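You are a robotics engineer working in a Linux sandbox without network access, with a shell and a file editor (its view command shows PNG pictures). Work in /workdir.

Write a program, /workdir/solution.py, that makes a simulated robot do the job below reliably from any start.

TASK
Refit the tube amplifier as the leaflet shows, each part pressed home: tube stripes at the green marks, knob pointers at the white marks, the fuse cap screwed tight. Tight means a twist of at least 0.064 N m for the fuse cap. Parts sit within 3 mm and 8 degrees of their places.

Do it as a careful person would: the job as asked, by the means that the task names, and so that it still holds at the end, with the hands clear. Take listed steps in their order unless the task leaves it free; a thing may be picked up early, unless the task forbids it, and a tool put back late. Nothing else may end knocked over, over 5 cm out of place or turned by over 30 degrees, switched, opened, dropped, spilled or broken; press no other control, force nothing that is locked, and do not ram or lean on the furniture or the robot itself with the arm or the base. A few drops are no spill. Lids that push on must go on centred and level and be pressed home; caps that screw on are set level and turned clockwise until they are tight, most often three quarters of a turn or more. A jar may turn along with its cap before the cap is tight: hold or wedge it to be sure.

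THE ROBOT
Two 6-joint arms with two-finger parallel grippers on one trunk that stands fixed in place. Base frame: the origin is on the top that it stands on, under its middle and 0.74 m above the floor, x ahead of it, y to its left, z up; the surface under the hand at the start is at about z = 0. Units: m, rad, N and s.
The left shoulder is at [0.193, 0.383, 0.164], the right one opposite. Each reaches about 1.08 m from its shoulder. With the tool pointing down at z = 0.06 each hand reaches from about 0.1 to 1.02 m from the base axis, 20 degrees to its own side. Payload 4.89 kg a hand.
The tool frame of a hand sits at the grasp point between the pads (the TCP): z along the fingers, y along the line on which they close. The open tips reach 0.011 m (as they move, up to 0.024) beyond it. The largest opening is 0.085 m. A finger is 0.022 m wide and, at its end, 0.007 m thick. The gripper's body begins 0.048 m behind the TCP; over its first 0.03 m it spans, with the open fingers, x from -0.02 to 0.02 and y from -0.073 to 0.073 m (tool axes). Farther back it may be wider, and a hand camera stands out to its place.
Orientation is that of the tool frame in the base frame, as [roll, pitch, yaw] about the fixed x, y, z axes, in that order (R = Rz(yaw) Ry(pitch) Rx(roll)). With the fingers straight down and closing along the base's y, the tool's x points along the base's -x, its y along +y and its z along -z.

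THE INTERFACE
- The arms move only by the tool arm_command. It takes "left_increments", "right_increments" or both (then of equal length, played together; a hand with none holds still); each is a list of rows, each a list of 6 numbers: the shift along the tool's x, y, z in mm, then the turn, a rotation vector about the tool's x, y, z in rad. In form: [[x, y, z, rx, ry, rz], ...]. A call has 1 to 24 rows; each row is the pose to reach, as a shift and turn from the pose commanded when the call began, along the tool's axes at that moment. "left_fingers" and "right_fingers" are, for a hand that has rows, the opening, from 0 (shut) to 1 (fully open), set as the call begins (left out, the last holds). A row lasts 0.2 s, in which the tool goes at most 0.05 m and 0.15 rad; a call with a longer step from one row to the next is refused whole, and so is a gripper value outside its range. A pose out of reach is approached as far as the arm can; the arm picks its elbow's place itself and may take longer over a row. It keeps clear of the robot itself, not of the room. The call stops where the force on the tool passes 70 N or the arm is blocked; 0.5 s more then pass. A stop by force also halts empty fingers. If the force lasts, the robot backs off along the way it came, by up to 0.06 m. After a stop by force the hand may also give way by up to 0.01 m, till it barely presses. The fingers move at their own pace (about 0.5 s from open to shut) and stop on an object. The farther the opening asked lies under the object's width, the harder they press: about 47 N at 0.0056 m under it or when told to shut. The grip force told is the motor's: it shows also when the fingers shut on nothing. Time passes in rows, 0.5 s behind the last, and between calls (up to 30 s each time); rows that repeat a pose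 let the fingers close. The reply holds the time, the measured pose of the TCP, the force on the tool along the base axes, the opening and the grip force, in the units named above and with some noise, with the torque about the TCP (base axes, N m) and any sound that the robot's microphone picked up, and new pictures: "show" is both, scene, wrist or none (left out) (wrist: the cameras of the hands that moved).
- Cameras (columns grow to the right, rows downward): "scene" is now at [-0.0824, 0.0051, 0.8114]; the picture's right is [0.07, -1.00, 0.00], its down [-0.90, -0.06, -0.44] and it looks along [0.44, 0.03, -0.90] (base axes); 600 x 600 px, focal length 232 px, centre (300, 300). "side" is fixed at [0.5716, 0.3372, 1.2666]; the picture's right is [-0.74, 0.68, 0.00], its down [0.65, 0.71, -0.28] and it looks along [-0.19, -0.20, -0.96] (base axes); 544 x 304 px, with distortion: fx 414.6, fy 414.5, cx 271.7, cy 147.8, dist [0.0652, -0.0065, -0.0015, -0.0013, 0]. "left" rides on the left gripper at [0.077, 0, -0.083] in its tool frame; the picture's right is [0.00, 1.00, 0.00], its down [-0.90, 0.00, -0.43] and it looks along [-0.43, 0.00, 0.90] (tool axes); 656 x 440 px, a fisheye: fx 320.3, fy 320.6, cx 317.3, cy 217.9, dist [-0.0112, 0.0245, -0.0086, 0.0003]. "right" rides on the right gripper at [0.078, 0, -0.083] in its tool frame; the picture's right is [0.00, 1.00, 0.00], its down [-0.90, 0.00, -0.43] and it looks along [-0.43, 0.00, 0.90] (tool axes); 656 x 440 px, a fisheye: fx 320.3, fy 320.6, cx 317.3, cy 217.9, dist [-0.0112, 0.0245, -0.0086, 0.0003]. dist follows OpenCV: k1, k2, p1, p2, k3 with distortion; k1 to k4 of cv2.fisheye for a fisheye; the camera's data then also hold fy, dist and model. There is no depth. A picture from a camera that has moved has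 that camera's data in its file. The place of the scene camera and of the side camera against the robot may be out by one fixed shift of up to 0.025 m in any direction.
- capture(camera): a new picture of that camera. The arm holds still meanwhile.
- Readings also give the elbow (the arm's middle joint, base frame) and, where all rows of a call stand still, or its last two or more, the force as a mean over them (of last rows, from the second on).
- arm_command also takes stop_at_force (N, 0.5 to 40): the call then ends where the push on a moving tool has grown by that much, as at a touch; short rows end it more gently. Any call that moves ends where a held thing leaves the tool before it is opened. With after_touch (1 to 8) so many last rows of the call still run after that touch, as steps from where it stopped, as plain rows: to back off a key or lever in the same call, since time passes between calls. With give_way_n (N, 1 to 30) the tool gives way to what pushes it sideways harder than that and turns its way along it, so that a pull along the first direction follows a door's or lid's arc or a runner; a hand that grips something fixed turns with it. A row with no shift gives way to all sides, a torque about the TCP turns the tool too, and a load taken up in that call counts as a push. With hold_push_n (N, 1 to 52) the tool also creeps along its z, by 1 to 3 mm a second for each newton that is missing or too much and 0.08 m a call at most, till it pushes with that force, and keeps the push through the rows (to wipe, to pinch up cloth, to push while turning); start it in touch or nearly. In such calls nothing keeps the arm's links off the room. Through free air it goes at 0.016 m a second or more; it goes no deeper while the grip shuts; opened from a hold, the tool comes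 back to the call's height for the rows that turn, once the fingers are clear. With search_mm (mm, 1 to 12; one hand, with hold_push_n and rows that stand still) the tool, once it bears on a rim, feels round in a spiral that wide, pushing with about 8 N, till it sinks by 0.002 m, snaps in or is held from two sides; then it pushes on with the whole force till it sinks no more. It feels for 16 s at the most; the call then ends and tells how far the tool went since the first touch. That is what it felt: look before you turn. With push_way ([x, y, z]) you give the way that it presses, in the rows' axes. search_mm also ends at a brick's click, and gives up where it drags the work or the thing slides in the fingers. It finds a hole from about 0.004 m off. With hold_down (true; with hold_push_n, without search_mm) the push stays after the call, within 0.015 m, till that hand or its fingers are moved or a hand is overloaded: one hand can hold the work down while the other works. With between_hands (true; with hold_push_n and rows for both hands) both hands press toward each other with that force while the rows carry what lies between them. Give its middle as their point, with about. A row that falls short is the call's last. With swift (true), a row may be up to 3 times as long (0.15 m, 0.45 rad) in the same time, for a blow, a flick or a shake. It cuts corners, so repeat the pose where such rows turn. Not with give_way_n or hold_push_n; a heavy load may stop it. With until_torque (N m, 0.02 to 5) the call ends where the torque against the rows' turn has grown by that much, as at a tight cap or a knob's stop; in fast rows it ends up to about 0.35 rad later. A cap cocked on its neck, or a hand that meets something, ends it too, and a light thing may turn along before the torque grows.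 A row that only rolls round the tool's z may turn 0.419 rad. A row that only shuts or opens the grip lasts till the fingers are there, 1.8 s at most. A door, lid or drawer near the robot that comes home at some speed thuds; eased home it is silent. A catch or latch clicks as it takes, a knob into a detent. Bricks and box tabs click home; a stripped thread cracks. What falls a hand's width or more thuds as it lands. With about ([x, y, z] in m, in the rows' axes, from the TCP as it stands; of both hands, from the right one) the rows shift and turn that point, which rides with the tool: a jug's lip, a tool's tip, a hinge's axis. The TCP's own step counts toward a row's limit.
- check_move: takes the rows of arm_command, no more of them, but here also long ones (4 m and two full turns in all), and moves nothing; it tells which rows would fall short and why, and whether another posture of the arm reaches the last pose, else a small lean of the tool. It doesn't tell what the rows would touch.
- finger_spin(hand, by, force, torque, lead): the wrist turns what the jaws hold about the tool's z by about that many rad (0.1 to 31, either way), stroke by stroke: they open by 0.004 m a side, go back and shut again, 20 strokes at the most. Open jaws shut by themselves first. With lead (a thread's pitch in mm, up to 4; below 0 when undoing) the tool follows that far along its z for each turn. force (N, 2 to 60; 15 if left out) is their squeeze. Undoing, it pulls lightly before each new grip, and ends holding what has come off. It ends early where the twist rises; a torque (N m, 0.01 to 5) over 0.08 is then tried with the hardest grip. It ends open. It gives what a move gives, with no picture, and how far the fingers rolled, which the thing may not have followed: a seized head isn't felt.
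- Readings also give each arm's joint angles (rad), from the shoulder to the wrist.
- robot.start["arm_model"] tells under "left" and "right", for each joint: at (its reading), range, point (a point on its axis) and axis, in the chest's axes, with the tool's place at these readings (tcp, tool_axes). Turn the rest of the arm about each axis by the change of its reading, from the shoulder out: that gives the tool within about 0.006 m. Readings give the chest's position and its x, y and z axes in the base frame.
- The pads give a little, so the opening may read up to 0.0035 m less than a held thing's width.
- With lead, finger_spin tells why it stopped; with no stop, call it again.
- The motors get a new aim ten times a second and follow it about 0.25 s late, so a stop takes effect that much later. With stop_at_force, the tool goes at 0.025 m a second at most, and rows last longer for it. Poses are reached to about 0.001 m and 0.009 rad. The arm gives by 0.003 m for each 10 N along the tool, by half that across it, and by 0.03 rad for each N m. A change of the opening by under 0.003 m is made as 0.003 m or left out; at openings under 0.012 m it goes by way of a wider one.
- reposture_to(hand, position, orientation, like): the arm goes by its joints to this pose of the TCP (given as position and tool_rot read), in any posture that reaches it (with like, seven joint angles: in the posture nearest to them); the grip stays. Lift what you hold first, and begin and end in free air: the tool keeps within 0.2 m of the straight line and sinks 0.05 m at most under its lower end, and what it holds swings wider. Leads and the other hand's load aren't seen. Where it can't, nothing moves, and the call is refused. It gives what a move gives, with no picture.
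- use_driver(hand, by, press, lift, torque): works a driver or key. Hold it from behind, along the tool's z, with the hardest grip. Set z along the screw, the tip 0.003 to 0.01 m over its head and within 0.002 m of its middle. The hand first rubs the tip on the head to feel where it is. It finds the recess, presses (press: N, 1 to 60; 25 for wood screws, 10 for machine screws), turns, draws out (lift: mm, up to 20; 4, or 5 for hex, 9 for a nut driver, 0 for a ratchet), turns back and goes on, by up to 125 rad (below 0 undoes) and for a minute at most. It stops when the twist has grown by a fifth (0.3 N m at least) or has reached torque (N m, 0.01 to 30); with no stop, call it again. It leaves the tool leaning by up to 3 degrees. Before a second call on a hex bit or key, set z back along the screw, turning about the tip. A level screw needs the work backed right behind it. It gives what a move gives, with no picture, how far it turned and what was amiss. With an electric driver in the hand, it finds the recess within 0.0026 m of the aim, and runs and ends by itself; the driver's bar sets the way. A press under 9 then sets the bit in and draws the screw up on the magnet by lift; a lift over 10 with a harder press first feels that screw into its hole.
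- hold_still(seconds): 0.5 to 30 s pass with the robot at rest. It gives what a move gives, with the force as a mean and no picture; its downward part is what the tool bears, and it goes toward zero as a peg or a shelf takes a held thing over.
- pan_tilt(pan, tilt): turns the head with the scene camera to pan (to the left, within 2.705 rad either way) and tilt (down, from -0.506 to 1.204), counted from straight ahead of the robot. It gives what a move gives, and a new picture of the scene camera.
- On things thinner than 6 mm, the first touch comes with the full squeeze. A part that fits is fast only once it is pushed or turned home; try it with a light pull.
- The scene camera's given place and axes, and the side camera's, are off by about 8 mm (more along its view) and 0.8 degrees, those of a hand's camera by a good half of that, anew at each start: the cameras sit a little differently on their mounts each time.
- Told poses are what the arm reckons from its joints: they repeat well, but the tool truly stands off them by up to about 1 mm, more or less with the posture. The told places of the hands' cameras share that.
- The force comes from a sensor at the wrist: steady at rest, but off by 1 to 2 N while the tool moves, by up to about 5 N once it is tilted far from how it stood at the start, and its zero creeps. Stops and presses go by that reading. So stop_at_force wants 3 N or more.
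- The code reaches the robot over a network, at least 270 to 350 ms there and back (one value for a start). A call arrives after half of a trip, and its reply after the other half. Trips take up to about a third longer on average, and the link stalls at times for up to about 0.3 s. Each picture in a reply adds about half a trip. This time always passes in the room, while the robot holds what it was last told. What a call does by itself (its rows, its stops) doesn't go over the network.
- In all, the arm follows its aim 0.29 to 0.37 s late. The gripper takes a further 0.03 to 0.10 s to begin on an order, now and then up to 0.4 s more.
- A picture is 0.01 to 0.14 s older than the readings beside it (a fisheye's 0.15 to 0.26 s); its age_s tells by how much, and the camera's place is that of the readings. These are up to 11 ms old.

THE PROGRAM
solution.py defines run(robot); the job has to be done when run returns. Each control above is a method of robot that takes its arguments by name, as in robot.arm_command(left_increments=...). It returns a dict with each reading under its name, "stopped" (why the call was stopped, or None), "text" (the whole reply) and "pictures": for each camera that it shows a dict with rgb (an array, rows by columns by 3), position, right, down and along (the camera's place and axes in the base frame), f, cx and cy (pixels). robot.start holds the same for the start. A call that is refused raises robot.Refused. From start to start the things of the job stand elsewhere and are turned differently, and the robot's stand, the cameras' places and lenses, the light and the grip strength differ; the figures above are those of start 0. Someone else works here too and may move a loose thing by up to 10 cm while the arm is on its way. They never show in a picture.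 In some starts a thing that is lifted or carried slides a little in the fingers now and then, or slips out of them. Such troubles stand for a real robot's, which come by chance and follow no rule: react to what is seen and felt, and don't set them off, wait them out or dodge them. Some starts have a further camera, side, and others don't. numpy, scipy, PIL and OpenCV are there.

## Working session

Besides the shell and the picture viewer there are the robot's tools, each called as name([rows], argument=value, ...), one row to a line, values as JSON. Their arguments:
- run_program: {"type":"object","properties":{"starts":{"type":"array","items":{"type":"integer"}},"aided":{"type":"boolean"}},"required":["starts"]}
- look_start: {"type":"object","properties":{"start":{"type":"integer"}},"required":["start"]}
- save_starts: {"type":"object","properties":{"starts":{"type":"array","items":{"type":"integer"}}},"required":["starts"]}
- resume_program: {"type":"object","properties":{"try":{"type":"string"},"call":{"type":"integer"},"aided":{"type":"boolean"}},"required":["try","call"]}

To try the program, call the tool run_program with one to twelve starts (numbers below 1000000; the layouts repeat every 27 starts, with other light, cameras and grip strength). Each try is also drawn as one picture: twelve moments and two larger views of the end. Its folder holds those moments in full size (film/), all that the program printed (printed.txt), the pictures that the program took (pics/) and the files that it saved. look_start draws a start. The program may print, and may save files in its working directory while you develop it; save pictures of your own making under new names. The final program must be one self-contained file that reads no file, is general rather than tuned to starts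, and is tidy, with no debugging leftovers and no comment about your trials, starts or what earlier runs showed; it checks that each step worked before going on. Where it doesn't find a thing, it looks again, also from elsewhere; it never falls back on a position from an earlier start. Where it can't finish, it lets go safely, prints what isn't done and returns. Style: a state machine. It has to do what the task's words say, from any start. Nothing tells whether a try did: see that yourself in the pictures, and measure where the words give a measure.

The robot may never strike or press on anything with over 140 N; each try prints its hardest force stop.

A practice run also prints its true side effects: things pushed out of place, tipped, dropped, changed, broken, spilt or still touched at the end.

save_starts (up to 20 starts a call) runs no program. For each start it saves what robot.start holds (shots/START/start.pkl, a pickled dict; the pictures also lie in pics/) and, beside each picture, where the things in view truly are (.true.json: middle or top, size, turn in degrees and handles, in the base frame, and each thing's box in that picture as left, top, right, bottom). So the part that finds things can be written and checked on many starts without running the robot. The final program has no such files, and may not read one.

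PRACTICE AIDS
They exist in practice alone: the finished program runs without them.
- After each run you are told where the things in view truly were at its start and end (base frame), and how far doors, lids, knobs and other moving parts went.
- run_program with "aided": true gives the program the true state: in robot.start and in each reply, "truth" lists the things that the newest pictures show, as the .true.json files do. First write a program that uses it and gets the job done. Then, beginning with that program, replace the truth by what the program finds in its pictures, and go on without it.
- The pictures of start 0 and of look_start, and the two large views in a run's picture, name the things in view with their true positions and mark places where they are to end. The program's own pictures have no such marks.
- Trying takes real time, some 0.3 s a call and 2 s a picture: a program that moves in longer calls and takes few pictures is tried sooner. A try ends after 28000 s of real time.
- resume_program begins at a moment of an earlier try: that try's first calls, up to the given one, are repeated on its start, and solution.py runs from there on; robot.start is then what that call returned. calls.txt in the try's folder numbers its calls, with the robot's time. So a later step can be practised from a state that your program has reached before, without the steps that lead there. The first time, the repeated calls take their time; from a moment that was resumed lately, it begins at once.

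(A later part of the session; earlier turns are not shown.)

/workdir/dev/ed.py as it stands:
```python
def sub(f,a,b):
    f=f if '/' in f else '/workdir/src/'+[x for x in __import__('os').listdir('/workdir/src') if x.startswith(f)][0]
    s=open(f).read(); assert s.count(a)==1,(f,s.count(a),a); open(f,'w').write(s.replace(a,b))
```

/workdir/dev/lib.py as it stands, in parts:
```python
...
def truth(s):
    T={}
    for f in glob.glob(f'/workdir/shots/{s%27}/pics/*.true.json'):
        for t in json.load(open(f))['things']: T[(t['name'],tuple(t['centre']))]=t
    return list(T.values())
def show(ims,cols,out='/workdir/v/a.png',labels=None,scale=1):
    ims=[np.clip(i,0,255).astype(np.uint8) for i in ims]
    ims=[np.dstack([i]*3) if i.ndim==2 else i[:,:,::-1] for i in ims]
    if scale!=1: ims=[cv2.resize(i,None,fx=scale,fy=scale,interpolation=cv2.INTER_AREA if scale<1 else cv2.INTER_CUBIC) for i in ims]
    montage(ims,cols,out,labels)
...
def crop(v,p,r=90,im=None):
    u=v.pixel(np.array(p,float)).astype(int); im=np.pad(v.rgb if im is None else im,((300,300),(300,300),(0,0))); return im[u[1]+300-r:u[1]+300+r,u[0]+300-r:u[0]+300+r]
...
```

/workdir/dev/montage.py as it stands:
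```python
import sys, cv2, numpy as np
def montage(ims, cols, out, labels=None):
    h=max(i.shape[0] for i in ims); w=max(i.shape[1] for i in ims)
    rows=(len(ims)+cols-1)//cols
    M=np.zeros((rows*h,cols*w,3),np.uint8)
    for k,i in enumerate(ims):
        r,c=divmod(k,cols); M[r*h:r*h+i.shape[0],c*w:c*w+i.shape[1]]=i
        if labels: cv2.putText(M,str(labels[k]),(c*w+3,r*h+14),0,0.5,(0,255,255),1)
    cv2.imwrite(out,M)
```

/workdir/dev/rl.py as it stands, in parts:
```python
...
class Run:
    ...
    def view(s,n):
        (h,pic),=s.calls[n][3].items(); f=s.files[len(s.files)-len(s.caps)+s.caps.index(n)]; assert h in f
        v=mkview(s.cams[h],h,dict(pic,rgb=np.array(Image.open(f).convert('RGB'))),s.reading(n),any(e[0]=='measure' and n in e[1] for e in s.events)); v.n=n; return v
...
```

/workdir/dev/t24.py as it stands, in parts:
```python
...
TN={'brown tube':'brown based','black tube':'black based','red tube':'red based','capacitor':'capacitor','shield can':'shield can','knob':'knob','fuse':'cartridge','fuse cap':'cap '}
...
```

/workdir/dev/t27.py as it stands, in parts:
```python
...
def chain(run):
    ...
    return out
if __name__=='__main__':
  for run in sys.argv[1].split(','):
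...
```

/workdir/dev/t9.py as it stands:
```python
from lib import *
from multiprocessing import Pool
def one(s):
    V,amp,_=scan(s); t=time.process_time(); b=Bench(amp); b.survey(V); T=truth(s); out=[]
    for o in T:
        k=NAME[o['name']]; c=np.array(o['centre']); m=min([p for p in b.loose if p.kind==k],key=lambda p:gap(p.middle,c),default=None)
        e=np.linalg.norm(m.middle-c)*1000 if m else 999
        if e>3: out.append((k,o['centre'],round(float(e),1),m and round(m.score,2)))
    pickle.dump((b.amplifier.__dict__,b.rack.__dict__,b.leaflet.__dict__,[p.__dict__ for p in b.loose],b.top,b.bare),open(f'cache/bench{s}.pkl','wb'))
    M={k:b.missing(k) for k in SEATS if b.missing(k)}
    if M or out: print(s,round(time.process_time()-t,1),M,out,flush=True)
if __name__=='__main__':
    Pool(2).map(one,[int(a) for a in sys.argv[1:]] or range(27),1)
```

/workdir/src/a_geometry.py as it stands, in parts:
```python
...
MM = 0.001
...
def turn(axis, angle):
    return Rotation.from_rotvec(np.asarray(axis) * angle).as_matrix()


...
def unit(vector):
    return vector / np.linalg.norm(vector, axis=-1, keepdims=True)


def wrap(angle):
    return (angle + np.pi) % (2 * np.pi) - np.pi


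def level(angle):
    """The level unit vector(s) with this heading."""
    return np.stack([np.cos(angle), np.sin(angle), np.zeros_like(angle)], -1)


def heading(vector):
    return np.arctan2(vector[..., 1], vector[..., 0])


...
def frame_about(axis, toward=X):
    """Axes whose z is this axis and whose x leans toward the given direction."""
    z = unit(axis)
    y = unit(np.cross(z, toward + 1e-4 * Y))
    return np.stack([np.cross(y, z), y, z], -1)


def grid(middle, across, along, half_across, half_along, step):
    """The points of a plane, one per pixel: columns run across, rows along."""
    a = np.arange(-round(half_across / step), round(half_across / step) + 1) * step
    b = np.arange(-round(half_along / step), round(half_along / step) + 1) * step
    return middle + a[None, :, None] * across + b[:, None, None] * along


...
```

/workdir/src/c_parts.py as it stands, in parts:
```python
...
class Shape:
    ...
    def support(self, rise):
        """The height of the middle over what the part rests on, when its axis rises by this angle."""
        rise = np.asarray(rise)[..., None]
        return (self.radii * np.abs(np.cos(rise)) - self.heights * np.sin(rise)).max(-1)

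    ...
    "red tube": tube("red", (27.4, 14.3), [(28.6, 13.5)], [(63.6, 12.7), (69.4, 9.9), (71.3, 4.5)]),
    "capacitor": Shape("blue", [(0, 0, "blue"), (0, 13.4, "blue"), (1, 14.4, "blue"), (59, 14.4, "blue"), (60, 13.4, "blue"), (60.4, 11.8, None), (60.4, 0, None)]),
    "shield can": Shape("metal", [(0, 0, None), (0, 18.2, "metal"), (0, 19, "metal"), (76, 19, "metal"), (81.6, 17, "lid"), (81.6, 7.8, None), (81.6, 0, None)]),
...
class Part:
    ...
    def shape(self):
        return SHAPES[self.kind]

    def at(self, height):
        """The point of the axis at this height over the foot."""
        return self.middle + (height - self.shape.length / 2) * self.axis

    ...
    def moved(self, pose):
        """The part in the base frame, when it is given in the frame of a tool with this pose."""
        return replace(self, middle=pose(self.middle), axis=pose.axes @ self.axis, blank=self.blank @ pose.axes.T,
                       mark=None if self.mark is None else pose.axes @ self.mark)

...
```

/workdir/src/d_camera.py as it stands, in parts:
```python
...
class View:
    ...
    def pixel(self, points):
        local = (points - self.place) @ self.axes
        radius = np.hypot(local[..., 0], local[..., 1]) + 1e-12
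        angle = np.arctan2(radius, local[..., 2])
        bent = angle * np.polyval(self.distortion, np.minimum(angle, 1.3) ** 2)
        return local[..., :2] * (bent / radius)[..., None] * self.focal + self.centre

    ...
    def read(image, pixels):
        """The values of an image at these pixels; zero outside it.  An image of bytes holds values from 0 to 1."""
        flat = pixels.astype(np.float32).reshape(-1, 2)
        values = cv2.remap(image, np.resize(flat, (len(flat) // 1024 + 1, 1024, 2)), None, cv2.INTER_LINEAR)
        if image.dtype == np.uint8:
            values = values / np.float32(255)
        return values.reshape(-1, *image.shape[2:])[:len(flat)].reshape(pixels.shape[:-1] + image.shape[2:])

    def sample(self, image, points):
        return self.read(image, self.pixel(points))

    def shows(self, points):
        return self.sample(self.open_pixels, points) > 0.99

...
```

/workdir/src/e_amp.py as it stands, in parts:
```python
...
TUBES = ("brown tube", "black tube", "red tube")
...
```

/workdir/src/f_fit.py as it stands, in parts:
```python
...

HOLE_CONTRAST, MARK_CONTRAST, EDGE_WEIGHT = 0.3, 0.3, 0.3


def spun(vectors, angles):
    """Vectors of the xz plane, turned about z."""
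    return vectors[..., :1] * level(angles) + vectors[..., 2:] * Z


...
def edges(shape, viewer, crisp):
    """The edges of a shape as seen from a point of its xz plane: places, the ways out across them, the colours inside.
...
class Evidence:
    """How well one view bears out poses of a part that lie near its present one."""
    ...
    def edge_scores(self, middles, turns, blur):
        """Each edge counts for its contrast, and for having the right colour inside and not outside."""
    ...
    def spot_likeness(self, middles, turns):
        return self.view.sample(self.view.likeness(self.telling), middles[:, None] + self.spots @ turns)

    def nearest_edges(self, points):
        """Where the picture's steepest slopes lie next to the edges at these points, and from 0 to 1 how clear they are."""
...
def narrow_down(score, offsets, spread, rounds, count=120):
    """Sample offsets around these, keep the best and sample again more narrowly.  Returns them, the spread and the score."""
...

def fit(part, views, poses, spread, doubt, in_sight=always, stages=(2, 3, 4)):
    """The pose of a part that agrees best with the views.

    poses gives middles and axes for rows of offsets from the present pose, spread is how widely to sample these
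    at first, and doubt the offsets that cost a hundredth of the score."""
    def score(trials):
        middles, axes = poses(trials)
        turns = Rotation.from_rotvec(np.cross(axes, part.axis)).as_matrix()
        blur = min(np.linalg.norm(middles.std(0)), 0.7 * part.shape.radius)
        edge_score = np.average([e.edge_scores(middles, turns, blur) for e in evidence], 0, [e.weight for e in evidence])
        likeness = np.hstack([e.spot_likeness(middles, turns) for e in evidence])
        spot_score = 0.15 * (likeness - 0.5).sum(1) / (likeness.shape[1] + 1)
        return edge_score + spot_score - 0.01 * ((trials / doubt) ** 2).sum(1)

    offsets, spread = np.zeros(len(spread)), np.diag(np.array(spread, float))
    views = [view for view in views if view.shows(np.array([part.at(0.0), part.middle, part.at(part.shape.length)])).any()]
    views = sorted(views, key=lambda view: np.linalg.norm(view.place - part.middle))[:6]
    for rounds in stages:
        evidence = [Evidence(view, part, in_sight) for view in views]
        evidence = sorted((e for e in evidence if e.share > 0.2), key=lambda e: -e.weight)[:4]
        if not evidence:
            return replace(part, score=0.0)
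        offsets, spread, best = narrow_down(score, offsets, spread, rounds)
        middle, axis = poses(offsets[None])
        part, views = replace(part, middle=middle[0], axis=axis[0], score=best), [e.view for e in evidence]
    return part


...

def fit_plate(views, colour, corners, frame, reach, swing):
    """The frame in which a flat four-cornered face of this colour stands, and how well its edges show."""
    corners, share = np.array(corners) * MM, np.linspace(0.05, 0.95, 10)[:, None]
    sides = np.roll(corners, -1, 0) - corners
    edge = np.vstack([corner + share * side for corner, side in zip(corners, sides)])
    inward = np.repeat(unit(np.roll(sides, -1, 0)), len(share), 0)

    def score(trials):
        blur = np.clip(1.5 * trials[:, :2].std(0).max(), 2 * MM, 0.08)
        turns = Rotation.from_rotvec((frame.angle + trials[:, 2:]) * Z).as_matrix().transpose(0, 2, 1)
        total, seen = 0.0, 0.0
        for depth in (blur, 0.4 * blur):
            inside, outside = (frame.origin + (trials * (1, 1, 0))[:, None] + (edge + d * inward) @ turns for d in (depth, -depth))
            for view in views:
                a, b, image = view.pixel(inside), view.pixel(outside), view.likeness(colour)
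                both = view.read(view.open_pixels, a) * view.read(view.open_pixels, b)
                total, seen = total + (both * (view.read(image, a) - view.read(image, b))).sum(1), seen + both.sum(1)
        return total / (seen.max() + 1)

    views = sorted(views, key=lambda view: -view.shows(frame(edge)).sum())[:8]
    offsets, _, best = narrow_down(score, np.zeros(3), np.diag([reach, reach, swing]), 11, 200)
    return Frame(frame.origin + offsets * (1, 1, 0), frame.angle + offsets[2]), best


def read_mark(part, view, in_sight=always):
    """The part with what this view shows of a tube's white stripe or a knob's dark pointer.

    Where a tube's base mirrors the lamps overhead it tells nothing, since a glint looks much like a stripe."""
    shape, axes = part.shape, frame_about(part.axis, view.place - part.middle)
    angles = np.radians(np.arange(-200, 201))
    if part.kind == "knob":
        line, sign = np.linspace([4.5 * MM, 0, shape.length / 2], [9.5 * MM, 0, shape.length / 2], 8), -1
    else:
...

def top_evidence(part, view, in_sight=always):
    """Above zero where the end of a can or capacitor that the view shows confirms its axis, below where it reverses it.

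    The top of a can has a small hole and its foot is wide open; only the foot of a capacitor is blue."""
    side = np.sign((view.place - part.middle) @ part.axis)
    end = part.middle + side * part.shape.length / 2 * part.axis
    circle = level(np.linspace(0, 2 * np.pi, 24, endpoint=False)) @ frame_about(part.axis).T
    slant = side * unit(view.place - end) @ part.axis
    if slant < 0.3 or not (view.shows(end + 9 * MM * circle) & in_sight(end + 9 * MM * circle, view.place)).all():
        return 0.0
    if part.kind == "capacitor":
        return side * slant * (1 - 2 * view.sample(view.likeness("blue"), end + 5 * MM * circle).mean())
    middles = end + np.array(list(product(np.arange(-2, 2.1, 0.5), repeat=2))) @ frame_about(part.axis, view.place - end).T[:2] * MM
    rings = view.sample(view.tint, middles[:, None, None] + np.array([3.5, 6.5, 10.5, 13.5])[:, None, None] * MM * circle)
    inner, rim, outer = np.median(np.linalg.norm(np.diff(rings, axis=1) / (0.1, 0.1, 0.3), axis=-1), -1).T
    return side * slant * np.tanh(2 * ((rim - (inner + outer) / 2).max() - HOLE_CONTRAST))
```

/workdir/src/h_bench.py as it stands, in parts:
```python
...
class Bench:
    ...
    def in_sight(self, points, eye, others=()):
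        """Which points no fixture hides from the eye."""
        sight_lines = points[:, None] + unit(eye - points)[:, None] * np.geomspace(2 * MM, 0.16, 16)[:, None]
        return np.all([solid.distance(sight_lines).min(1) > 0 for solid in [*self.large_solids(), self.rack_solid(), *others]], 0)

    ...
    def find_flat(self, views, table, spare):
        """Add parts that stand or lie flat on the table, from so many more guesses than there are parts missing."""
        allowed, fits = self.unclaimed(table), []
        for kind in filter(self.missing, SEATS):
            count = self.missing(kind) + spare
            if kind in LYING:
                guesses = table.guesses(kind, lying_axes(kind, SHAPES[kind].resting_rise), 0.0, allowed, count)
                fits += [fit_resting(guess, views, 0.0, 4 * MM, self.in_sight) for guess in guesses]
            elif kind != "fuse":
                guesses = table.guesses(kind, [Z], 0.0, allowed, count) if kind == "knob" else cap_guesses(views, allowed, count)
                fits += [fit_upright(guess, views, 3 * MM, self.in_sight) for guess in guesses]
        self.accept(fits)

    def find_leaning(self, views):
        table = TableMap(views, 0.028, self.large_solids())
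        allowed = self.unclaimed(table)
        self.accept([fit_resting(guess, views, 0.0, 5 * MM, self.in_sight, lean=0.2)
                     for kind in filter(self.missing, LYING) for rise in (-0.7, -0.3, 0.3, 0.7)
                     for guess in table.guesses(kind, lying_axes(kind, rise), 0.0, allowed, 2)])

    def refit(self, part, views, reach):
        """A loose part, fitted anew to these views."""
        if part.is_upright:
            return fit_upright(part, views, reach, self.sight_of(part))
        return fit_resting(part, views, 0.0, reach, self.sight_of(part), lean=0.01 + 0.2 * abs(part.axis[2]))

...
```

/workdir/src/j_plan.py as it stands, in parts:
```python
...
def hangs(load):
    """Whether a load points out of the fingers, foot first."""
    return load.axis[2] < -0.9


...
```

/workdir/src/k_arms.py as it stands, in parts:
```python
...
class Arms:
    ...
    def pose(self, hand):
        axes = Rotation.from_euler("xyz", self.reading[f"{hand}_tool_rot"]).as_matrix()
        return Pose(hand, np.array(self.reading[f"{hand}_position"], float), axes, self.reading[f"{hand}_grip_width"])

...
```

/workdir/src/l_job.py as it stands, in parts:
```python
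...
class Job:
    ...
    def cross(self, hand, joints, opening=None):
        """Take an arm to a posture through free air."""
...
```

View /workdir/v/a.png

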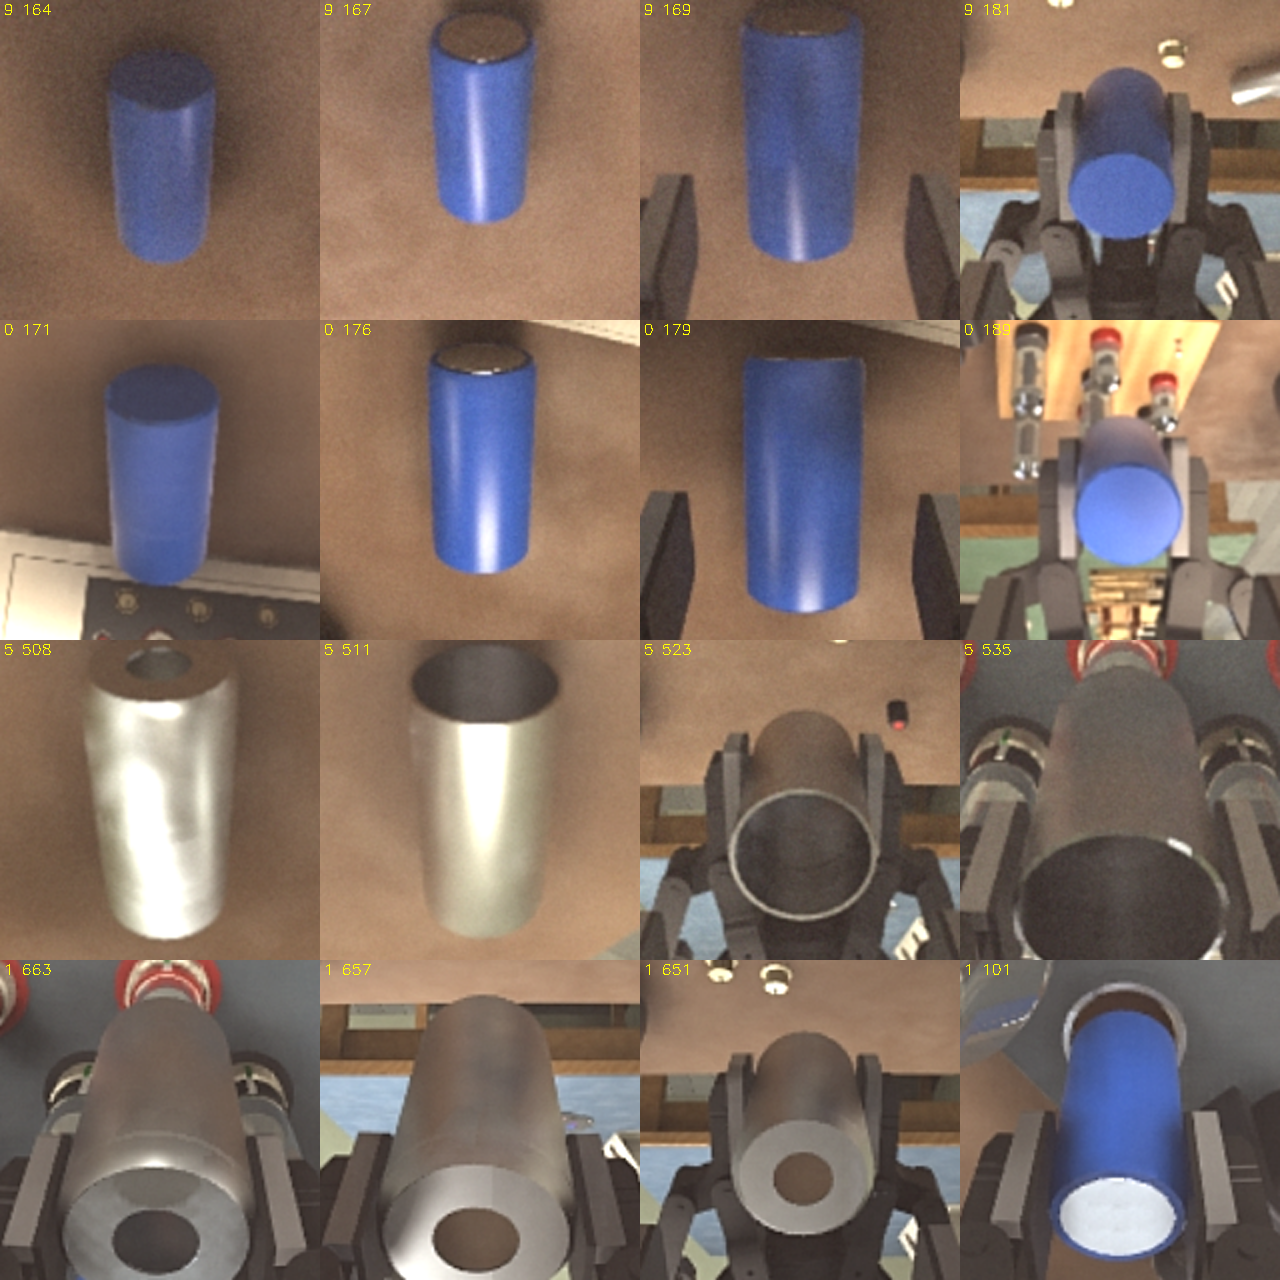

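```bash
cd /workdir/dev; cp -r ../src ../bak/src_1228_2230; cat > tmp.py <<'E'
from ed import sub
s=open('/workdir/src/f_fit.py').read()
a=s.index('def fit(part, views'); b=s.index('def fit_plate(')
new='''def rate(part, evidence, middles, axes):
    """How well the evidence about a part bears out these poses near its own."""
    turns = Rotation.from_rotvec(np.cross(axes, part.axis)).as_matrix()
    blur = min(np.linalg.norm(middles.std(0)), 0.7 * part.shape.radius)
    edge_score = np.average([e.edge_scores(middles, turns, blur) for e in evidence], 0, [e.weight for e in evidence])
    likeness = np.hstack([e.spot_likeness(middles, turns) for e in evidence])
    return edge_score + 0.15 * (likeness - 0.5).sum(1) / (likeness.shape[1] + 1)


def gather(part, views, in_sight, crisp=False):
    """The evidence of the views that show a part best."""
    return sorted((e for e in (Evidence(view, part, in_sight, crisp) for view in views) if e.share > 0.2), key=lambda e: -e.weight)[:4]


def fit(part, views, freedom, spread, doubt, in_sight=always, stages=(2, 3, 4)):
    """The pose of a part that agrees best with the views.

    freedom gives middles and axes for rows of offsets from a part's pose, spread is how widely to sample these
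    at first, and doubt the offsets that cost a hundredth of the score."""
    def score(trials):
        return rate(part, evidence, *freedom(start, trials)) - 0.01 * ((trials / doubt) ** 2).sum(1)

    start, offsets, spread = part, np.zeros(len(spread)), np.diag(np.array(spread, float))
    views = [view for view in views if view.shows(np.array([part.at(0.0), part.middle, part.at(part.shape.length)])).any()]
    views = sorted(views, key=lambda view: np.linalg.norm(view.place - part.middle))[:6]
    for rounds in stages:
        evidence = gather(part, views, in_sight)
        if not evidence:
            return replace(part, score=0.0)
        offsets, spread, best = narrow_down(score, offsets, spread, rounds)
        (middle,), (axis,) = freedom(start, offsets[None])
        part, views = replace(part, middle=middle, axis=axis, score=best), [e.view for e in evidence]
    return part


def polish(part, views, freedom, doubt, in_sight=always):
    """A part, moved till its edges lie on those of the pictures to a fraction of a pixel.

    Its offsets are doubted as they grow beyond the given sizes."""
    def places(offsets):
        (middle,), (axis,) = freedom(part, offsets[None])
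        return [middle + e.points @ turn(np.cross(axis, part.axis), 1.0) for e in evidence]

    def errors(offsets):
        misses = np.concatenate([((e.view.pixel(points) - pixels) * e.ways).sum(1) for e, points, pixels in zip(evidence, places(offsets), found)])
        return np.r_[np.sign(misses) * np.sqrt(EDGE_WEIGHT * np.concatenate(clear) * np.log1p((misses / 0.5) ** 2)), offsets / doubt]

    offsets, evidence = np.zeros(len(doubt)), gather(part, views, in_sight, crisp=True)
    for _ in range(4 if evidence else 0):
        found, clear = zip(*[e.nearest_edges(points) for e, points in zip(evidence, places(offsets))])
        offsets = least_squares(errors, offsets, x_scale=doubt, max_nfev=8).x
    (middle,), (axis,) = freedom(part, offsets[None])
    return replace(part, middle=middle, axis=axis)


def rated(part, views):
    evidence = gather(part, views, always)
    return replace(part, score=rate(part, evidence, part.middle[None], part.axis[None])[0] if evidence else 0.0)


def resting(part, offsets):
    """The poses of a part that lies or leans on a level floor, for shifts along x and y and changes of its heading and rise."""
    rise = np.arcsin(part.axis[2])
    rises = rise + offsets[:, 3]
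    axes = level(heading(part.axis) + offsets[:, 2]) * np.cos(rises[:, None]) + Z * np.sin(rises[:, None])
    return part.middle + np.c_[offsets[:, :2], part.shape.support(rises) - part.shape.support(rise)], axes


def upright(part, offsets):
    """The poses of a standing part, for shifts along x and y."""
    return part.middle + np.c_[offsets, np.zeros(len(offsets))], np.tile(part.axis, (len(offsets), 1))


def fit_resting(part, views, reach, in_sight=always, lean=0.01):
    return fit(part, views, resting, (reach, reach, 25 * reach, lean), (0.03, 0.03, 1.0, 3 * lean), in_sight)


def fit_upright(part, views, reach, in_sight=always):
    return fit(part, views, upright, (reach, reach), (3 * reach, 3 * reach), in_sight)


def fit_held(part, tool, views):
    """Fit a part between the pads of a tool with these axes, and tell whether it has slid in them.

    It is taken to sit nearly as it was gripped, unless the pictures agree much better with another pose."""
    def between_pads(part, offsets):
        return part.middle + offsets[:, :3] @ tool.T, Rotation.from_rotvec(offsets[:, 3:] @ tool.T[:2]).apply(part.axis)

    kept = rated(polish(part, views, between_pads, GRIP_DOUBT), views)
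    rough = [fit(part, views, between_pads, reach * SLIDE_SPREAD, 4 * SLIDE_SPREAD, stages=(3, 4, 5)) for reach in (0.5, 1.5)]
    slid = rated(polish(max(rough, key=lambda found: found.score), views, between_pads, SLIDE_SPREAD), views)
    return (slid, True) if slid.score > kept.score + SLIDE_MARGIN else (kept, False)


'''
s=s[:a]+new+s[b:]
s=s.replace("HOLE_CONTRAST, MARK_CONTRAST, EDGE_WEIGHT = 0.3, 0.3, 0.3\n","""HOLE_CONTRAST, MARK_CONTRAST, EDGE_WEIGHT, SLIDE_MARGIN = 0.3, 0.3, 0.3, 0.05
# Shifts along the tool's x, y and z and turns about its x and y: those that a grip leaves open, and those of a slide.
GRIP_DOUBT = np.array([1 * MM, 0.3 * MM, 0.6 * MM, 0.004, 0.008])
SLIDE_SPREAD = np.array([3 * MM, 0.3 * MM, 3 * MM, 0.004, 0.06])
""")
open('/workdir/src/f_fit.py','w').write(s)
sub('h',"fit_resting(guess, views, 0.0, 4 * MM,","fit_resting(guess, views, 4 * MM,")
sub('h',"fit_resting(guess, views, 0.0, 5 * MM,","fit_resting(guess, views, 5 * MM,")
sub('h',"fit_resting(part, views, 0.0, reach,","fit_resting(part, views, reach,")
E
python tmp.py; export OMP_NUM_THREADS=1 OPENBLAS_NUM_THREADS=1; cp -r cache ../bak/cache_1228; time python t9.py
```

```text
6 23.9 {} [('black tube', [0.462, 0.254, 0.015], 5.3, 0.41), ('knob', [0.214, -0.297, 0.01], 3.2, 0.52)]
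9 23.0 {} [('shield can', [0.078, -0.24, 0.019], 5.8, 0.43)]
11 33.0 {} [('red tube', [0.397, 0.244, 0.033], 5.4, 0.41)]
12 21.8 {} [('shield can', [0.064, -0.278, 0.019], 3.4, 0.41)]
15 21.7 {} [('black tube', [0.525, 0.402, 0.015], 3.4, 0.53)]
25 21.2 {'knob': 1} [('knob', [0.019, -0.291, 0.01], 91.7, 0.45)]
real	5m31.529s
user	9m58.800s
sys	0m3.324s
```

```bash
cd /workdir/dev; cat > t26.py <<'E'
from rl import *
from t24 import TN
from t27 import chain
import lib
from multiprocessing import Pool
# held fits from the truth + noise, scored against the truth
def cases(runs,per=6):
    C=[]
    for run in runs:
        seen={}
        for R,n,e,st,hand,hops,load,pose in chain(run):
            p=load.moved(pose); T=[t for t in R.truth(n) if TN[p.kind] in t['name']+' ' and np.linalg.norm(t['centre']-p.middle)<0.006]
            if not T or hops>1 or (T[0]['tilt']>100): continue
            key=(p.kind,st,hangs(load)); seen[key]=seen.get(key,0)+1
            if seen[key]<=2: C.append((run,n,st+('h' if hangs(load) else 's'),[R.view(k) for k in e[1]],p,T[0],pose))
    return C
def one(k):
    run,n,st,V,p,t,pose=C[k]; rnd=np.random.default_rng(k); out=[]
    good=replace(p,middle=np.array(t['centre'],float))
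    for size in (0,1):
        o=rnd.normal(size=5)*(0.8*MM,0.2*MM,0.6*MM,0.003,0.01)
        if size: o[[0,2,4]]+=rnd.choice([-1,1],3)*rnd.uniform(0,1,3)*(4*MM,8*MM,0.12)
        start=replace(good,middle=good.middle+pose.axes@o[:3],axis=Rotation.from_rotvec(o[3:]@pose.axes.T[:2]).apply(good.axis))
        lib.SLIDE_MARGIN=1; a,_=fit_held(start,pose.axes,V); lib.SLIDE_MARGIN=-1; b,_=fit_held(start,pose.axes,V)
        f=lambda q:np.r_[(q.middle-good.middle)@pose.axes*1000,np.degrees(np.cross(good.axis,q.axis)@pose.axes[:,1]),q.score]
        out.append((f(a),f(b)))
    return p.kind,st,out,run,n
if __name__=='__main__':
    C=cases(sys.argv[1].split(',')); res=Pool(2).map(one,range(len(C)),1); pickle.dump(res,open('cache/t26.pkl','wb')); E={}
    for kind,st,out,*_ in res: E.setdefault((kind,st),[]).append(np.array(out))
    for k,e in sorted(E.items()):
        e=np.array(e); print(f'{k[0]:11s}{k[1]:11s}{len(e):3d} kept',e[:,0,0,:4].mean(0).round(1),e[:,0,0,:4].std(0).round(1),f's{e[:,0,0,4].mean():.2f} gain max {(e[:,0,1,4]-e[:,0,0,4]).max():.2f} | slid',np.median(np.abs(e[:,1,1,[0,2,3]]),0).round(1),np.abs(e[:,1,1,[0,2,3]]).max(0).round(1),'gain',np.sort(e[:,1,1,4]-e[:,1,0,4])[[0,len(e)//2]].round(2))
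E
export OMP_NUM_THREADS=1 OPENBLAS_NUM_THREADS=1; time python t26.py 018_start0,018_start1,018_start3,018_start5,018_start7,018_start9
```

```text
black tube ALIGNh       4 kept [-0.3  0.5 -0.1  0. ] [0.3 0.2 0.2 0.1] s0.35 gain max 0.01 | slid [0.5 0.7 0.1] [1.7 5.1 5.9] gain [0.01 0.06]
black tube ASSESSh      4 kept [-0.1  0.5 -0.3  0.8] [0.4 0.3 0.2 0.5] s0.39 gain max 0.01 | slid [0.2 0.2 1.1] [0.7 0.3 1.7] gain [0.03 0.06]
black tube ASSESSs      4 kept [-0.4  0.3  0.9 -0.3] [0.5 0.4 0.4 0.6] s0.39 gain max 0.06 | slid [1.8 2.1 2.2] [2.9 4.7 3.5] gain [0.   0.11]
black tube PASS_OVERh   4 kept [ 0.2  0.3 -0.1  1.2] [0.8 0.2 0.5 0.2] s0.43 gain max 0.01 | slid [1.1 0.6 1.5] [1.9 1.1 2.7] gain [0.02 0.08]
black tube PASS_OVERs   4 kept [-0.3 -0.2 -0.   0.5] [0.7 0.2 0.5 0.6] s0.35 gain max 0.07 | slid [0.4 2.1 2. ] [0.6 3.4 4.2] gain [0.03 0.09]
brown tube ALIGNh       3 kept [0.2 0.4 0.1 0.3] [0.6 0.2 0.  0.1] s0.38 gain max 0.00 | slid [0.4 0.4 0.4] [0.7 0.8 0.6] gain [0.02 0.05]
brown tube ASSESSh      6 kept [0.2 0.3 0.3 0.3] [1.  0.4 0.4 0.4] s0.37 gain max 0.10 | slid [0.8 0.7 1. ] [4.6 6.9 7.4] gain [0.04 0.11]
brown tube ASSESSs      3 kept [-0.5 -0.1  0.2 -0. ] [0.6 0.2 0.3 0.3] s0.40 gain max 0.07 | slid [0.7 0.8 0.7] [1.4 2.3 3.5] gain [0.05 0.06]
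brown tube PASS_OVERh   3 kept [ 0.2  0.1 -0.1  0.4] [0.3 0.4 0.1 0.4] s0.39 gain max 0.06 | slid [0.  0.2 0.9] [0.3 0.7 1. ] gain [0.08 0.11]
brown tube PASS_OVERs   3 kept [-0.6 -0.1  0.4  0.3] [0.5 0.3 0.2 0.6] s0.30 gain max 0.02 | slid [0.6 0.7 0.5] [1.4 5.7 9.6] gain [0.07 0.08]
capacitor  ALIGNh       9 kept [-0.6  0.3  0.4  1.2] [0.6 0.2 0.6 0.7] s0.56 gain max 0.10 | slid [1.3 1.7 2.1] [1.7 1.9 3.2] gain [0.05 0.16]
capacitor  ASSESSh      9 kept [-0.4  0.3  0.2  0.8] [0.7 0.3 0.6 0.6] s0.48 gain max 0.16 | slid [1.3 1.1 2. ] [1.8 2.  3.2] gain [0.   0.23]
capacitor  ASSESSs     10 kept [-0.5  0.1 -0.  -0.3] [0.5 0.4 0.5 0.6] s0.50 gain max 0.06 | slid [0.9 1.1 1.3] [10.6  1.7  4.4] gain [0.02 0.12]
capacitor  PASS_OVERs   9 kept [-0.7  0.1  0.  -0.5] [0.6 0.3 0.5 0.3] s0.53 gain max 0.01 | slid [1.  0.4 0.9] [1.5 1.1 2. ] gain [-0.    0.18]
fuse       ALIGNh       1 kept [ 0.2  0.3 -1.  -0.8] [0. 0. 0. 0.] s0.33 gain max 0.11 | slid [7.1 7.2 4.1] [7.1 7.2 4.1] gain [0.11 0.11]
fuse       ASSESSh      1 kept [-0.9  0.4 -0.1 -0.8] [0. 0. 0. 0.] s0.23 gain max 0.12 | slid [7.4 6.6 4.3] [7.4 6.6 4.3] gain [0.09 0.09]
knob       ALIGNh       2 kept [-0.5  0.3 -0.1  0.4] [0.4 0.  0.3 0.6] s0.31 gain max 0.02 | slid [ 5.7 10.7  6.9] [11.1 20.   8.2] gain [0.03 0.08]
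knob       ASSESSh      2 kept [-0.4  0.2  0.2  0.1] [0.5 0.  0.  0. ] s0.17 gain max 0.02 | slid [1.2 0.9 3.7] [1.8 1.8 6.4] gain [0.01 0.04]
red tube   ALIGNh       3 kept [-0.   0.3 -0.6 -0.1] [0.3 0.3 0.2 0.3] s0.40 gain max 0.01 | slid [0.5 0.9 0.4] [0.5 1.  0.5] gain [0.04 0.11]
red tube   ASSESSh      4 kept [-0.   0.4 -0.3 -0.2] [0.6 0.5 0.4 0.2] s0.46 gain max 0.00 | slid [0.4 0.4 0.2] [1.  1.3 0.4] gain [0.01 0.03]
red tube   ASSESSs      3 kept [-0.4  0.5  0.5 -0. ] [0.8 0.6 0.3 0.6] s0.36 gain max 0.04 | slid [1.5 1.5 1.9] [2.9 2.1 2.9] gain [0.02 0.09]
red tube   PASS_OVERh   3 kept [-0.6  0.1 -0.4 -0.2] [0.3 0.2 0.5 0.1] s0.46 gain max 0.00 | slid [0.6 0.7 0.2] [0.6 1.2 0.4] gain [0.07 0.12]
red tube   PASS_OVERs   3 kept [ 0.6 -0.1 -0.3 -0. ] [0.8 0.2 0.3 0.2] s0.30 gain max 0.00 | slid [1.4 0.5 0.3] [1.4 2.3 0.9] gain [0.07 0.1 ]
shield can ALIGNh       3 kept [-0.1  0.5 -0.4  0.8] [0.3 0.2 0.1 0.7] s0.36 gain max 0.00 | slid [0.3 0.3 0.4] [0.4 0.6 2. ] gain [0.03 0.09]
shield can ASSESSh      3 kept [ 0.2  0.4 -0.7  0.7] [0.4 0.1 0.3 0.7] s0.39 gain max 0.00 | slid [0.5 0.7 0.3] [0.6 1.2 1.7] gain [0.   0.05]
shield can ASSESSs      4 kept [ 0.2  0.1  0.4 -0. ] [0.9 0.1 0.3 0.7] s0.19 gain max 0.12 | slid [1.2 0.8 1. ] [11.2  2.2  3. ] gain [0.07 0.13]
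shield can PASS_OVERs   3 kept [-0.7 -0.3 -0.2 -0.8] [0.3 0.1 0.7 0.6] s0.34 gain max 0.00 | slid [0.5 0.7 0.4] [1.2 0.8 1.7] gain [0.   0.01]
real	1m1.044s
user	1m47.638s
sys	0m2.166s
```

```bash
cd /workdir/dev; cat > tmp.py <<'E'
from t26 import *
C=cases(['018_start1','018_start7']); ims=[]; L=[]
def ov(v,part,r,k):
    u0=v.pixel(part.middle).astype(int); im=cv2.resize(np.clip(crop(v,part.middle,r)*1.3,0,255).astype(np.uint8),None,fx=k,fy=k,interpolation=cv2.INTER_CUBIC)
    A=frame_about(part.axis,v.place-part.middle); P=edges(part.shape,(v.place-part.middle)@A,True)[0]@A.T+part.middle
    for u,ok in zip(v.pixel(P),v.shows(P)):
        q=np.round((u-u0+r+0.5)*k-0.5).astype(int)
        if 0<=q.min() and q.max()<2*r*k: im[q[1]:q[1]+2,q[0]:q[0]+2]=(0,255,0) if ok else (255,0,255)
    return im
seen={}
for run,n,st,V,p,t,pose in C:
    if p.kind in('capacitor','knob','fuse') and st[-1]=='h':
        seen[p.kind]=seen.get(p.kind,0)+1
        if seen[p.kind] not in {'capacitor':(2,6),'knob':(1,2),'fuse':(1,2)}[p.kind]: continue
        g=replace(p,middle=np.array(t['centre'],float)); r=70 if p.kind=='capacitor' else 42
        ims.append(ov(V[0],g,r,420//2//r)); L.append(f'{run[-1]} {n} {st}')
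show(ims,3,labels=L)
E
python tmp.py
```

```text
(no output)
```

View /workdir/v/a.png

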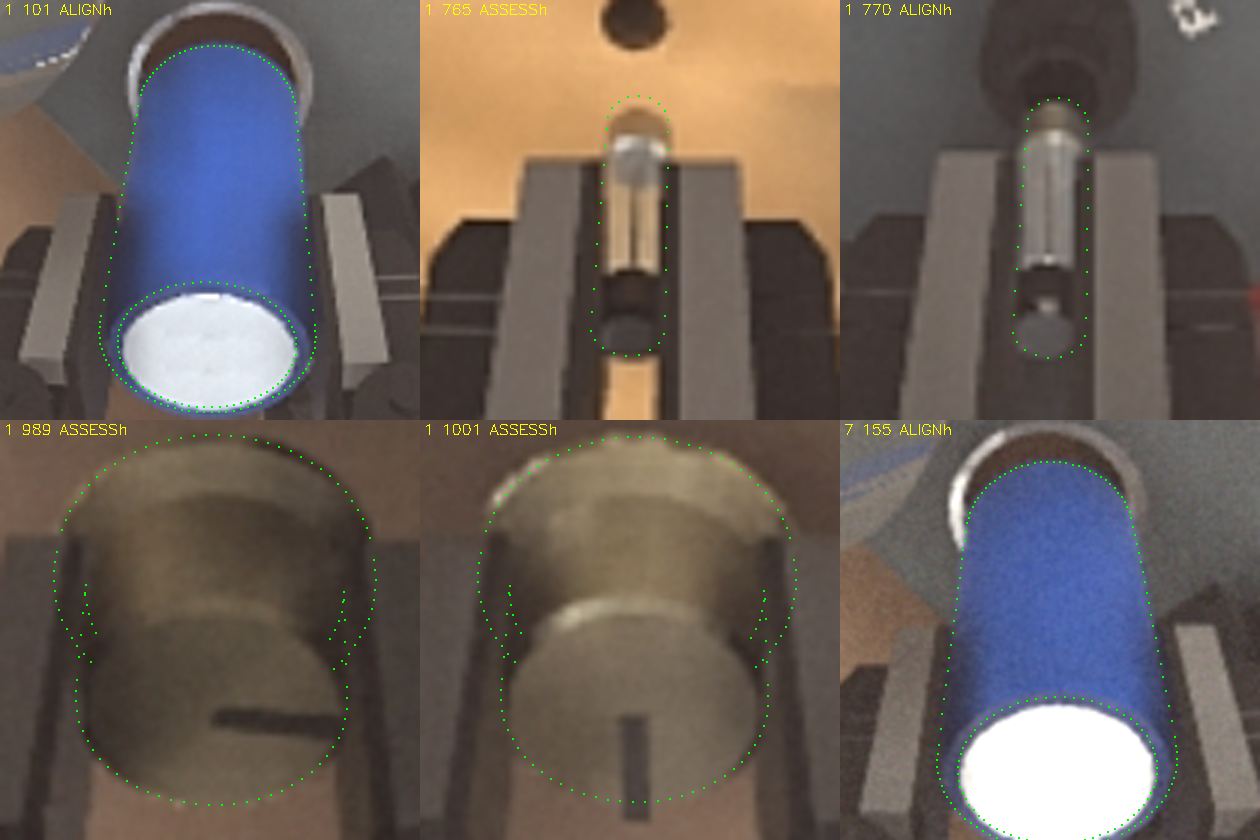

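```bash
cd /workdir/dev; cat > tmp.py <<'E'
from ed import sub
sub('c','(60, 13.4, "blue"), (60.4, 11.8, None), (60.4, 0, None)])','(60, 13.4, "blue"), (61.2, 11.5, None), (61.2, 0, None)])')
s=open('/workdir/src/f_fit.py').read()
a=s.index('def read_mark('); 
new='''def read_stripe(part, view, in_sight):
    """A tube with what this view shows of its white stripe.

    Where the base mirrors the lamps overhead it tells nothing, since a glint looks much like a stripe."""
    shape, axes = part.shape, frame_about(part.axis, view.place - part.middle)
    angles, base = np.radians(np.arange(-120, 121)), shape.colours.index("glass")
    line = np.linspace(shape.corners[base - 1] + 2.5 * MM * Z, shape.corners[base] - 2.5 * MM * Z, 8)
    points, sides = part.middle + spun(line[:, None], angles) @ axes.T, level(angles) @ axes.T
    rays = unit(view.place - points)
    slant = (sides * rays).sum(-1)
    seen = view.shows(points) & in_sight(points.reshape(-1, 3), view.place).reshape(8, -1)
    seen &= (slant > 0.12) & (2 * slant * sides[:, 2] - rays[..., 2] < 0.3)
    light = np.ma.masked_array(view.sample(view.tint, points)[..., 1:].sum(-1), ~seen | (seen.sum(0) < 3))
    profile = np.ma.median(light, 0).filled(np.nan)
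    mean = np.convolve(profile, np.ones(9) / 9, "same")
    rise = mean[20:-20] - np.maximum(mean[4:-36], mean[36:-4])
    if not (rise > STRIPE_CONTRAST).any():
        blank = sides[20:-20][np.isfinite(rise)][5:-5:5]
        refuted = part.mark is not None and (blank @ part.mark > 0.97).sum() > 4
        return replace(part, mark=None if refuted else part.mark, blank=np.vstack([part.blank, blank]))
    best = 20 + np.nanargmax(rise)
    window = slice(best - 16, best + 17)
    excess = np.nan_to_num(profile[window] - mean[best] + 0.7 * np.nanmax(rise)).clip(1e-9)
    return replace(part, mark=axes @ level(np.average(angles[window], weights=excess)))


def read_pointer(part, view):
    """A knob with the direction of the dark bar on its top."""
    def darkness(angle):
        way = axes @ level(angle)
        strip = grid(part.at(part.shape.length) + 5.5 * MM * way, np.cross(part.axis, way), way, 5 * MM, 3.5 * MM, step)
        light = ndimage.gaussian_filter(view.sample(view.tint, strip)[..., 2], 1.5)
        return np.minimum(light[:, :-20], light[:, 20:]) - light[:, 10:-10]

    axes, step = frame_about(part.axis), 0.2 * MM
    angle = max(np.radians(np.arange(0, 360, 6)), key=lambda angle: darkness(angle).mean(0).max())
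    for _ in range(2):
        dark = darkness(angle)
        if dark.mean(0).max() < POINTER_CONTRAST:
            return part
        weights = (dark - 0.5 * dark.max(1, keepdims=True)).clip(1e-9)
        middles = weights @ np.arange(dark.shape[1]) / weights.sum(1)
        angle += np.arctan(np.polyfit(np.arange(len(dark)), middles, 1, w=dark.max(1).clip(1e-3))[0])
    return replace(part, mark=axes @ level(angle))


def read_mark(part, view, in_sight=always):
    """The part with what this view shows of its stripe or pointer, if it has one."""
    if part.kind in TUBES:
        return read_stripe(part, view, in_sight)
    return read_pointer(part, view) if part.kind == "knob" else part


'''
b=s.index('def top_evidence(')
s=s[:a]+new+s[b:]
s=s.replace("HOLE_CONTRAST, MARK_CONTRAST, EDGE_WEIGHT, SLIDE_MARGIN = 0.3, 0.3, 0.3, 0.05","HOLE_CONTRAST, STRIPE_CONTRAST, POINTER_CONTRAST = 0.3, 0.3, 0.15\nEDGE_WEIGHT, SLIDE_MARGIN = 0.3, 0.05")
open('/workdir/src/f_fit.py','w').write(s)
E
python tmp.py; cat > t28.py <<'E'
from rl import *
from t24 import TN
# knob pointer vs truth
for run in sys.argv[1].split(','):
    R=Run(run)
    for e in R.events:
        n=e[1][-1]; p=R.part(n)
        if p.kind!='knob': continue
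        T=[t for t in R.truth(n) if 'knob' in t['name'] and np.linalg.norm(t['centre']-p.middle)<0.008]; v=R.view(n); out=[]
        for o in ((0,0,0),(1.5,0,0),(0,1.5,0),(-1,-1,1)):
            q=read_pointer(replace(p,mark=None,middle=p.middle+np.array(o)*MM),v); out.append(None if q.mark is None else round(float(np.degrees(heading(q.mark))),1))
        print(n,e[0],out,'old',None if p.mark is None else round(np.degrees(heading(p.mark))),T and wrap(np.radians(T[0]['yaw']+90))*57.296//1,round(np.linalg.norm(v.place-p.middle),2))
E
export OMP_NUM_THREADS=1 OPENBLAS_NUM_THREADS=1; python t28.py 018_start1; cat >> t26.py <<'E'
    for kind,st,out,run,n in res:
        a,b=out[0]
        if b[4]-a[4]>0.03 and (np.abs(b[:3]-a[:3]).max()>2 or abs(b[3]-a[3])>3): print('FP',kind,st,run[-1],n,a.round(2),b.round(2))
E
python t26.py 018_start0,018_start1,018_start3,018_start5,018_start7,018_start9 | grep -e capac -e FP
```

```text
941 sight [-31.2, -30.8, -31.1, -31.1] old -26 [] 0.19
943 sight [-31.4, -31.0, -31.8, -31.4] old -28 [] 0.17
947 measure [-30.6, -31.8, -29.5, -31.2] old -28 [] 0.14
952 measure [-0.5, -1.5, -0.6, -0.5] old None [] 0.13
953 measure [-1.1, -1.5, -1.1, -1.1] old None [] 0.13
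960 sight [-49.1, -50.0, -47.5, -49.7] old -49 [] 0.19
962 sight [-49.2, -49.2, -49.5, -49.2] old -52 [] 0.17
966 measure [-48.9, -49.2, -49.2, -49.2] old -48 [] 0.14
971 measure [-1.0, -0.8, -0.9, -0.9] old -1 [] 0.13
981 sight [8.1, 8.9, 8.2, 8.0] old 15 9.0 0.19
985 sight [8.6, 9.1, 8.6, 8.2] old 8 9.0 0.17
989 measure [8.4, 8.3, 8.4, 8.4] old 2 9.0 0.14
995 sight [83.7, 83.7, 84.2, 83.8] old 82 84.0 0.19
997 sight [84.1, 84.1, 84.2, 84.0] old 87 84.0 0.17
1001 measure [83.8, 83.7, 84.1, 83.7] old None 84.0 0.14
1007 sight [1.5, 2.3, 1.5, 1.4] old 1 2.0 0.19
1009 sight [1.3, 1.2, 1.3, 1.2] old 0 2.0 0.17
1013 measure [1.1, 1.5, 1.1, 1.0] old 0 2.0 0.14
1018 measure [1.5, 2.3, 1.5, 1.5] old -1 1.0 0.13
1029 sight [-101.4, -101.4, -102.0, -101.5] old -98 -102.0 0.19
1034 sight [-101.8, -101.9, -102.7, -101.2] old -102 -102.0 0.17
1038 measure [-102.5, -102.3, -101.7, -102.9] old -101 -102.0 0.14
1043 measure [-1.7, -0.9, -1.7, -1.6] old 0 -2.0 0.14
1055 sight [-87.7, -87.7, -86.9, -88.3] old -87 -90.0 0.19
1057 sight [-90.2, -90.3, -90.3, -90.3] old -88 -90.0 0.17
1061 measure [-88.9, -89.0, -88.4, -89.6] old -88 -90.0 0.14
1066 measure [-1.5, -1.4, -1.6, -1.5] old -1 -2.0 0.14
capacitor  ALIGNh       9 kept [-0.6  0.3  0.3  0.8] [0.3 0.3 0.3 0.5] s0.56 gain max 0.01 | slid [0.6 0.6 1. ] [1.  0.9 2.1] gain [0.03 0.16]
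capacitor  ASSESSh      9 kept [-0.5  0.4  0.2  0.5] [0.5 0.4 0.7 0.6] s0.49 gain max 0.07 | slid [0.8 0.4 1.2] [1.2 1.3 2. ] gain [-0.01  0.18]
capacitor  ASSESSs     10 kept [-0.8  0.1 -0.1 -0.2] [0.5 0.4 0.5 0.6] s0.50 gain max 0.06 | slid [1.  0.8 1.2] [10.8  1.7  4.7] gain [0.03 0.11]
capacitor  PASS_OVERs   9 kept [-1.2  0.   0.1 -0.4] [0.6 0.3 0.5 0.4] s0.53 gain max 0.01 | slid [1.6 0.4 0.6] [1.9 0.9 1.6] gain [-0.    0.14]
FP brown tube ASSESSs 0 62 [-0.46  0.11  0.06 -0.21  0.33] [-0.63  1.26 -2.6  -3.86  0.4 ]
FP capacitor ASSESSs 0 185 [-1.1   0.57 -0.49 -1.25  0.48] [-7.08  0.79 -1.28 -6.85  0.54]
FP black tube ASSESSs 1 182 [-1.08  0.34  0.66  0.23  0.39] [-2.85  0.49  4.51  2.66  0.43]
FP black tube ASSESSs 1 289 [-0.72 -0.2   0.23 -0.22  0.36] [-2.87 -0.4   3.62  1.2   0.42]
FP shield can ASSESSs 1 646 [ 1.33  0.16 -0.07  0.29  0.14] [-1.98  0.39  0.22  3.31  0.22]
FP fuse ASSESSh 1 765 [-0.9   0.45 -0.12 -0.81  0.23] [-6.05 -0.16  4.76 -5.04  0.35]
FP fuse ALIGNh 1 770 [ 0.17  0.28 -0.96 -0.81  0.33] [-4.38 -0.65  5.67  1.61  0.44]
FP capacitor ASSESSs 5 121 [-0.89  0.46 -0.19  0.76  0.35] [-11.71   0.57   2.43  -4.11   0.41]
FP black tube PASS_OVERs 5 166 [-0.35  0.03 -0.06  0.61  0.31] [-0.01  1.59  0.16 -2.61  0.38]
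FP shield can ASSESSs 5 519 [0.91 0.01 0.83 0.33 0.13] [-11.17   0.48  -2.85   0.75   0.25]
FP brown tube ASSESSh 9 75 [ 2.32 -0.38  1.19 -0.39  0.3 ] [-0.41  0.76  0.53  1.35  0.4 ]
```

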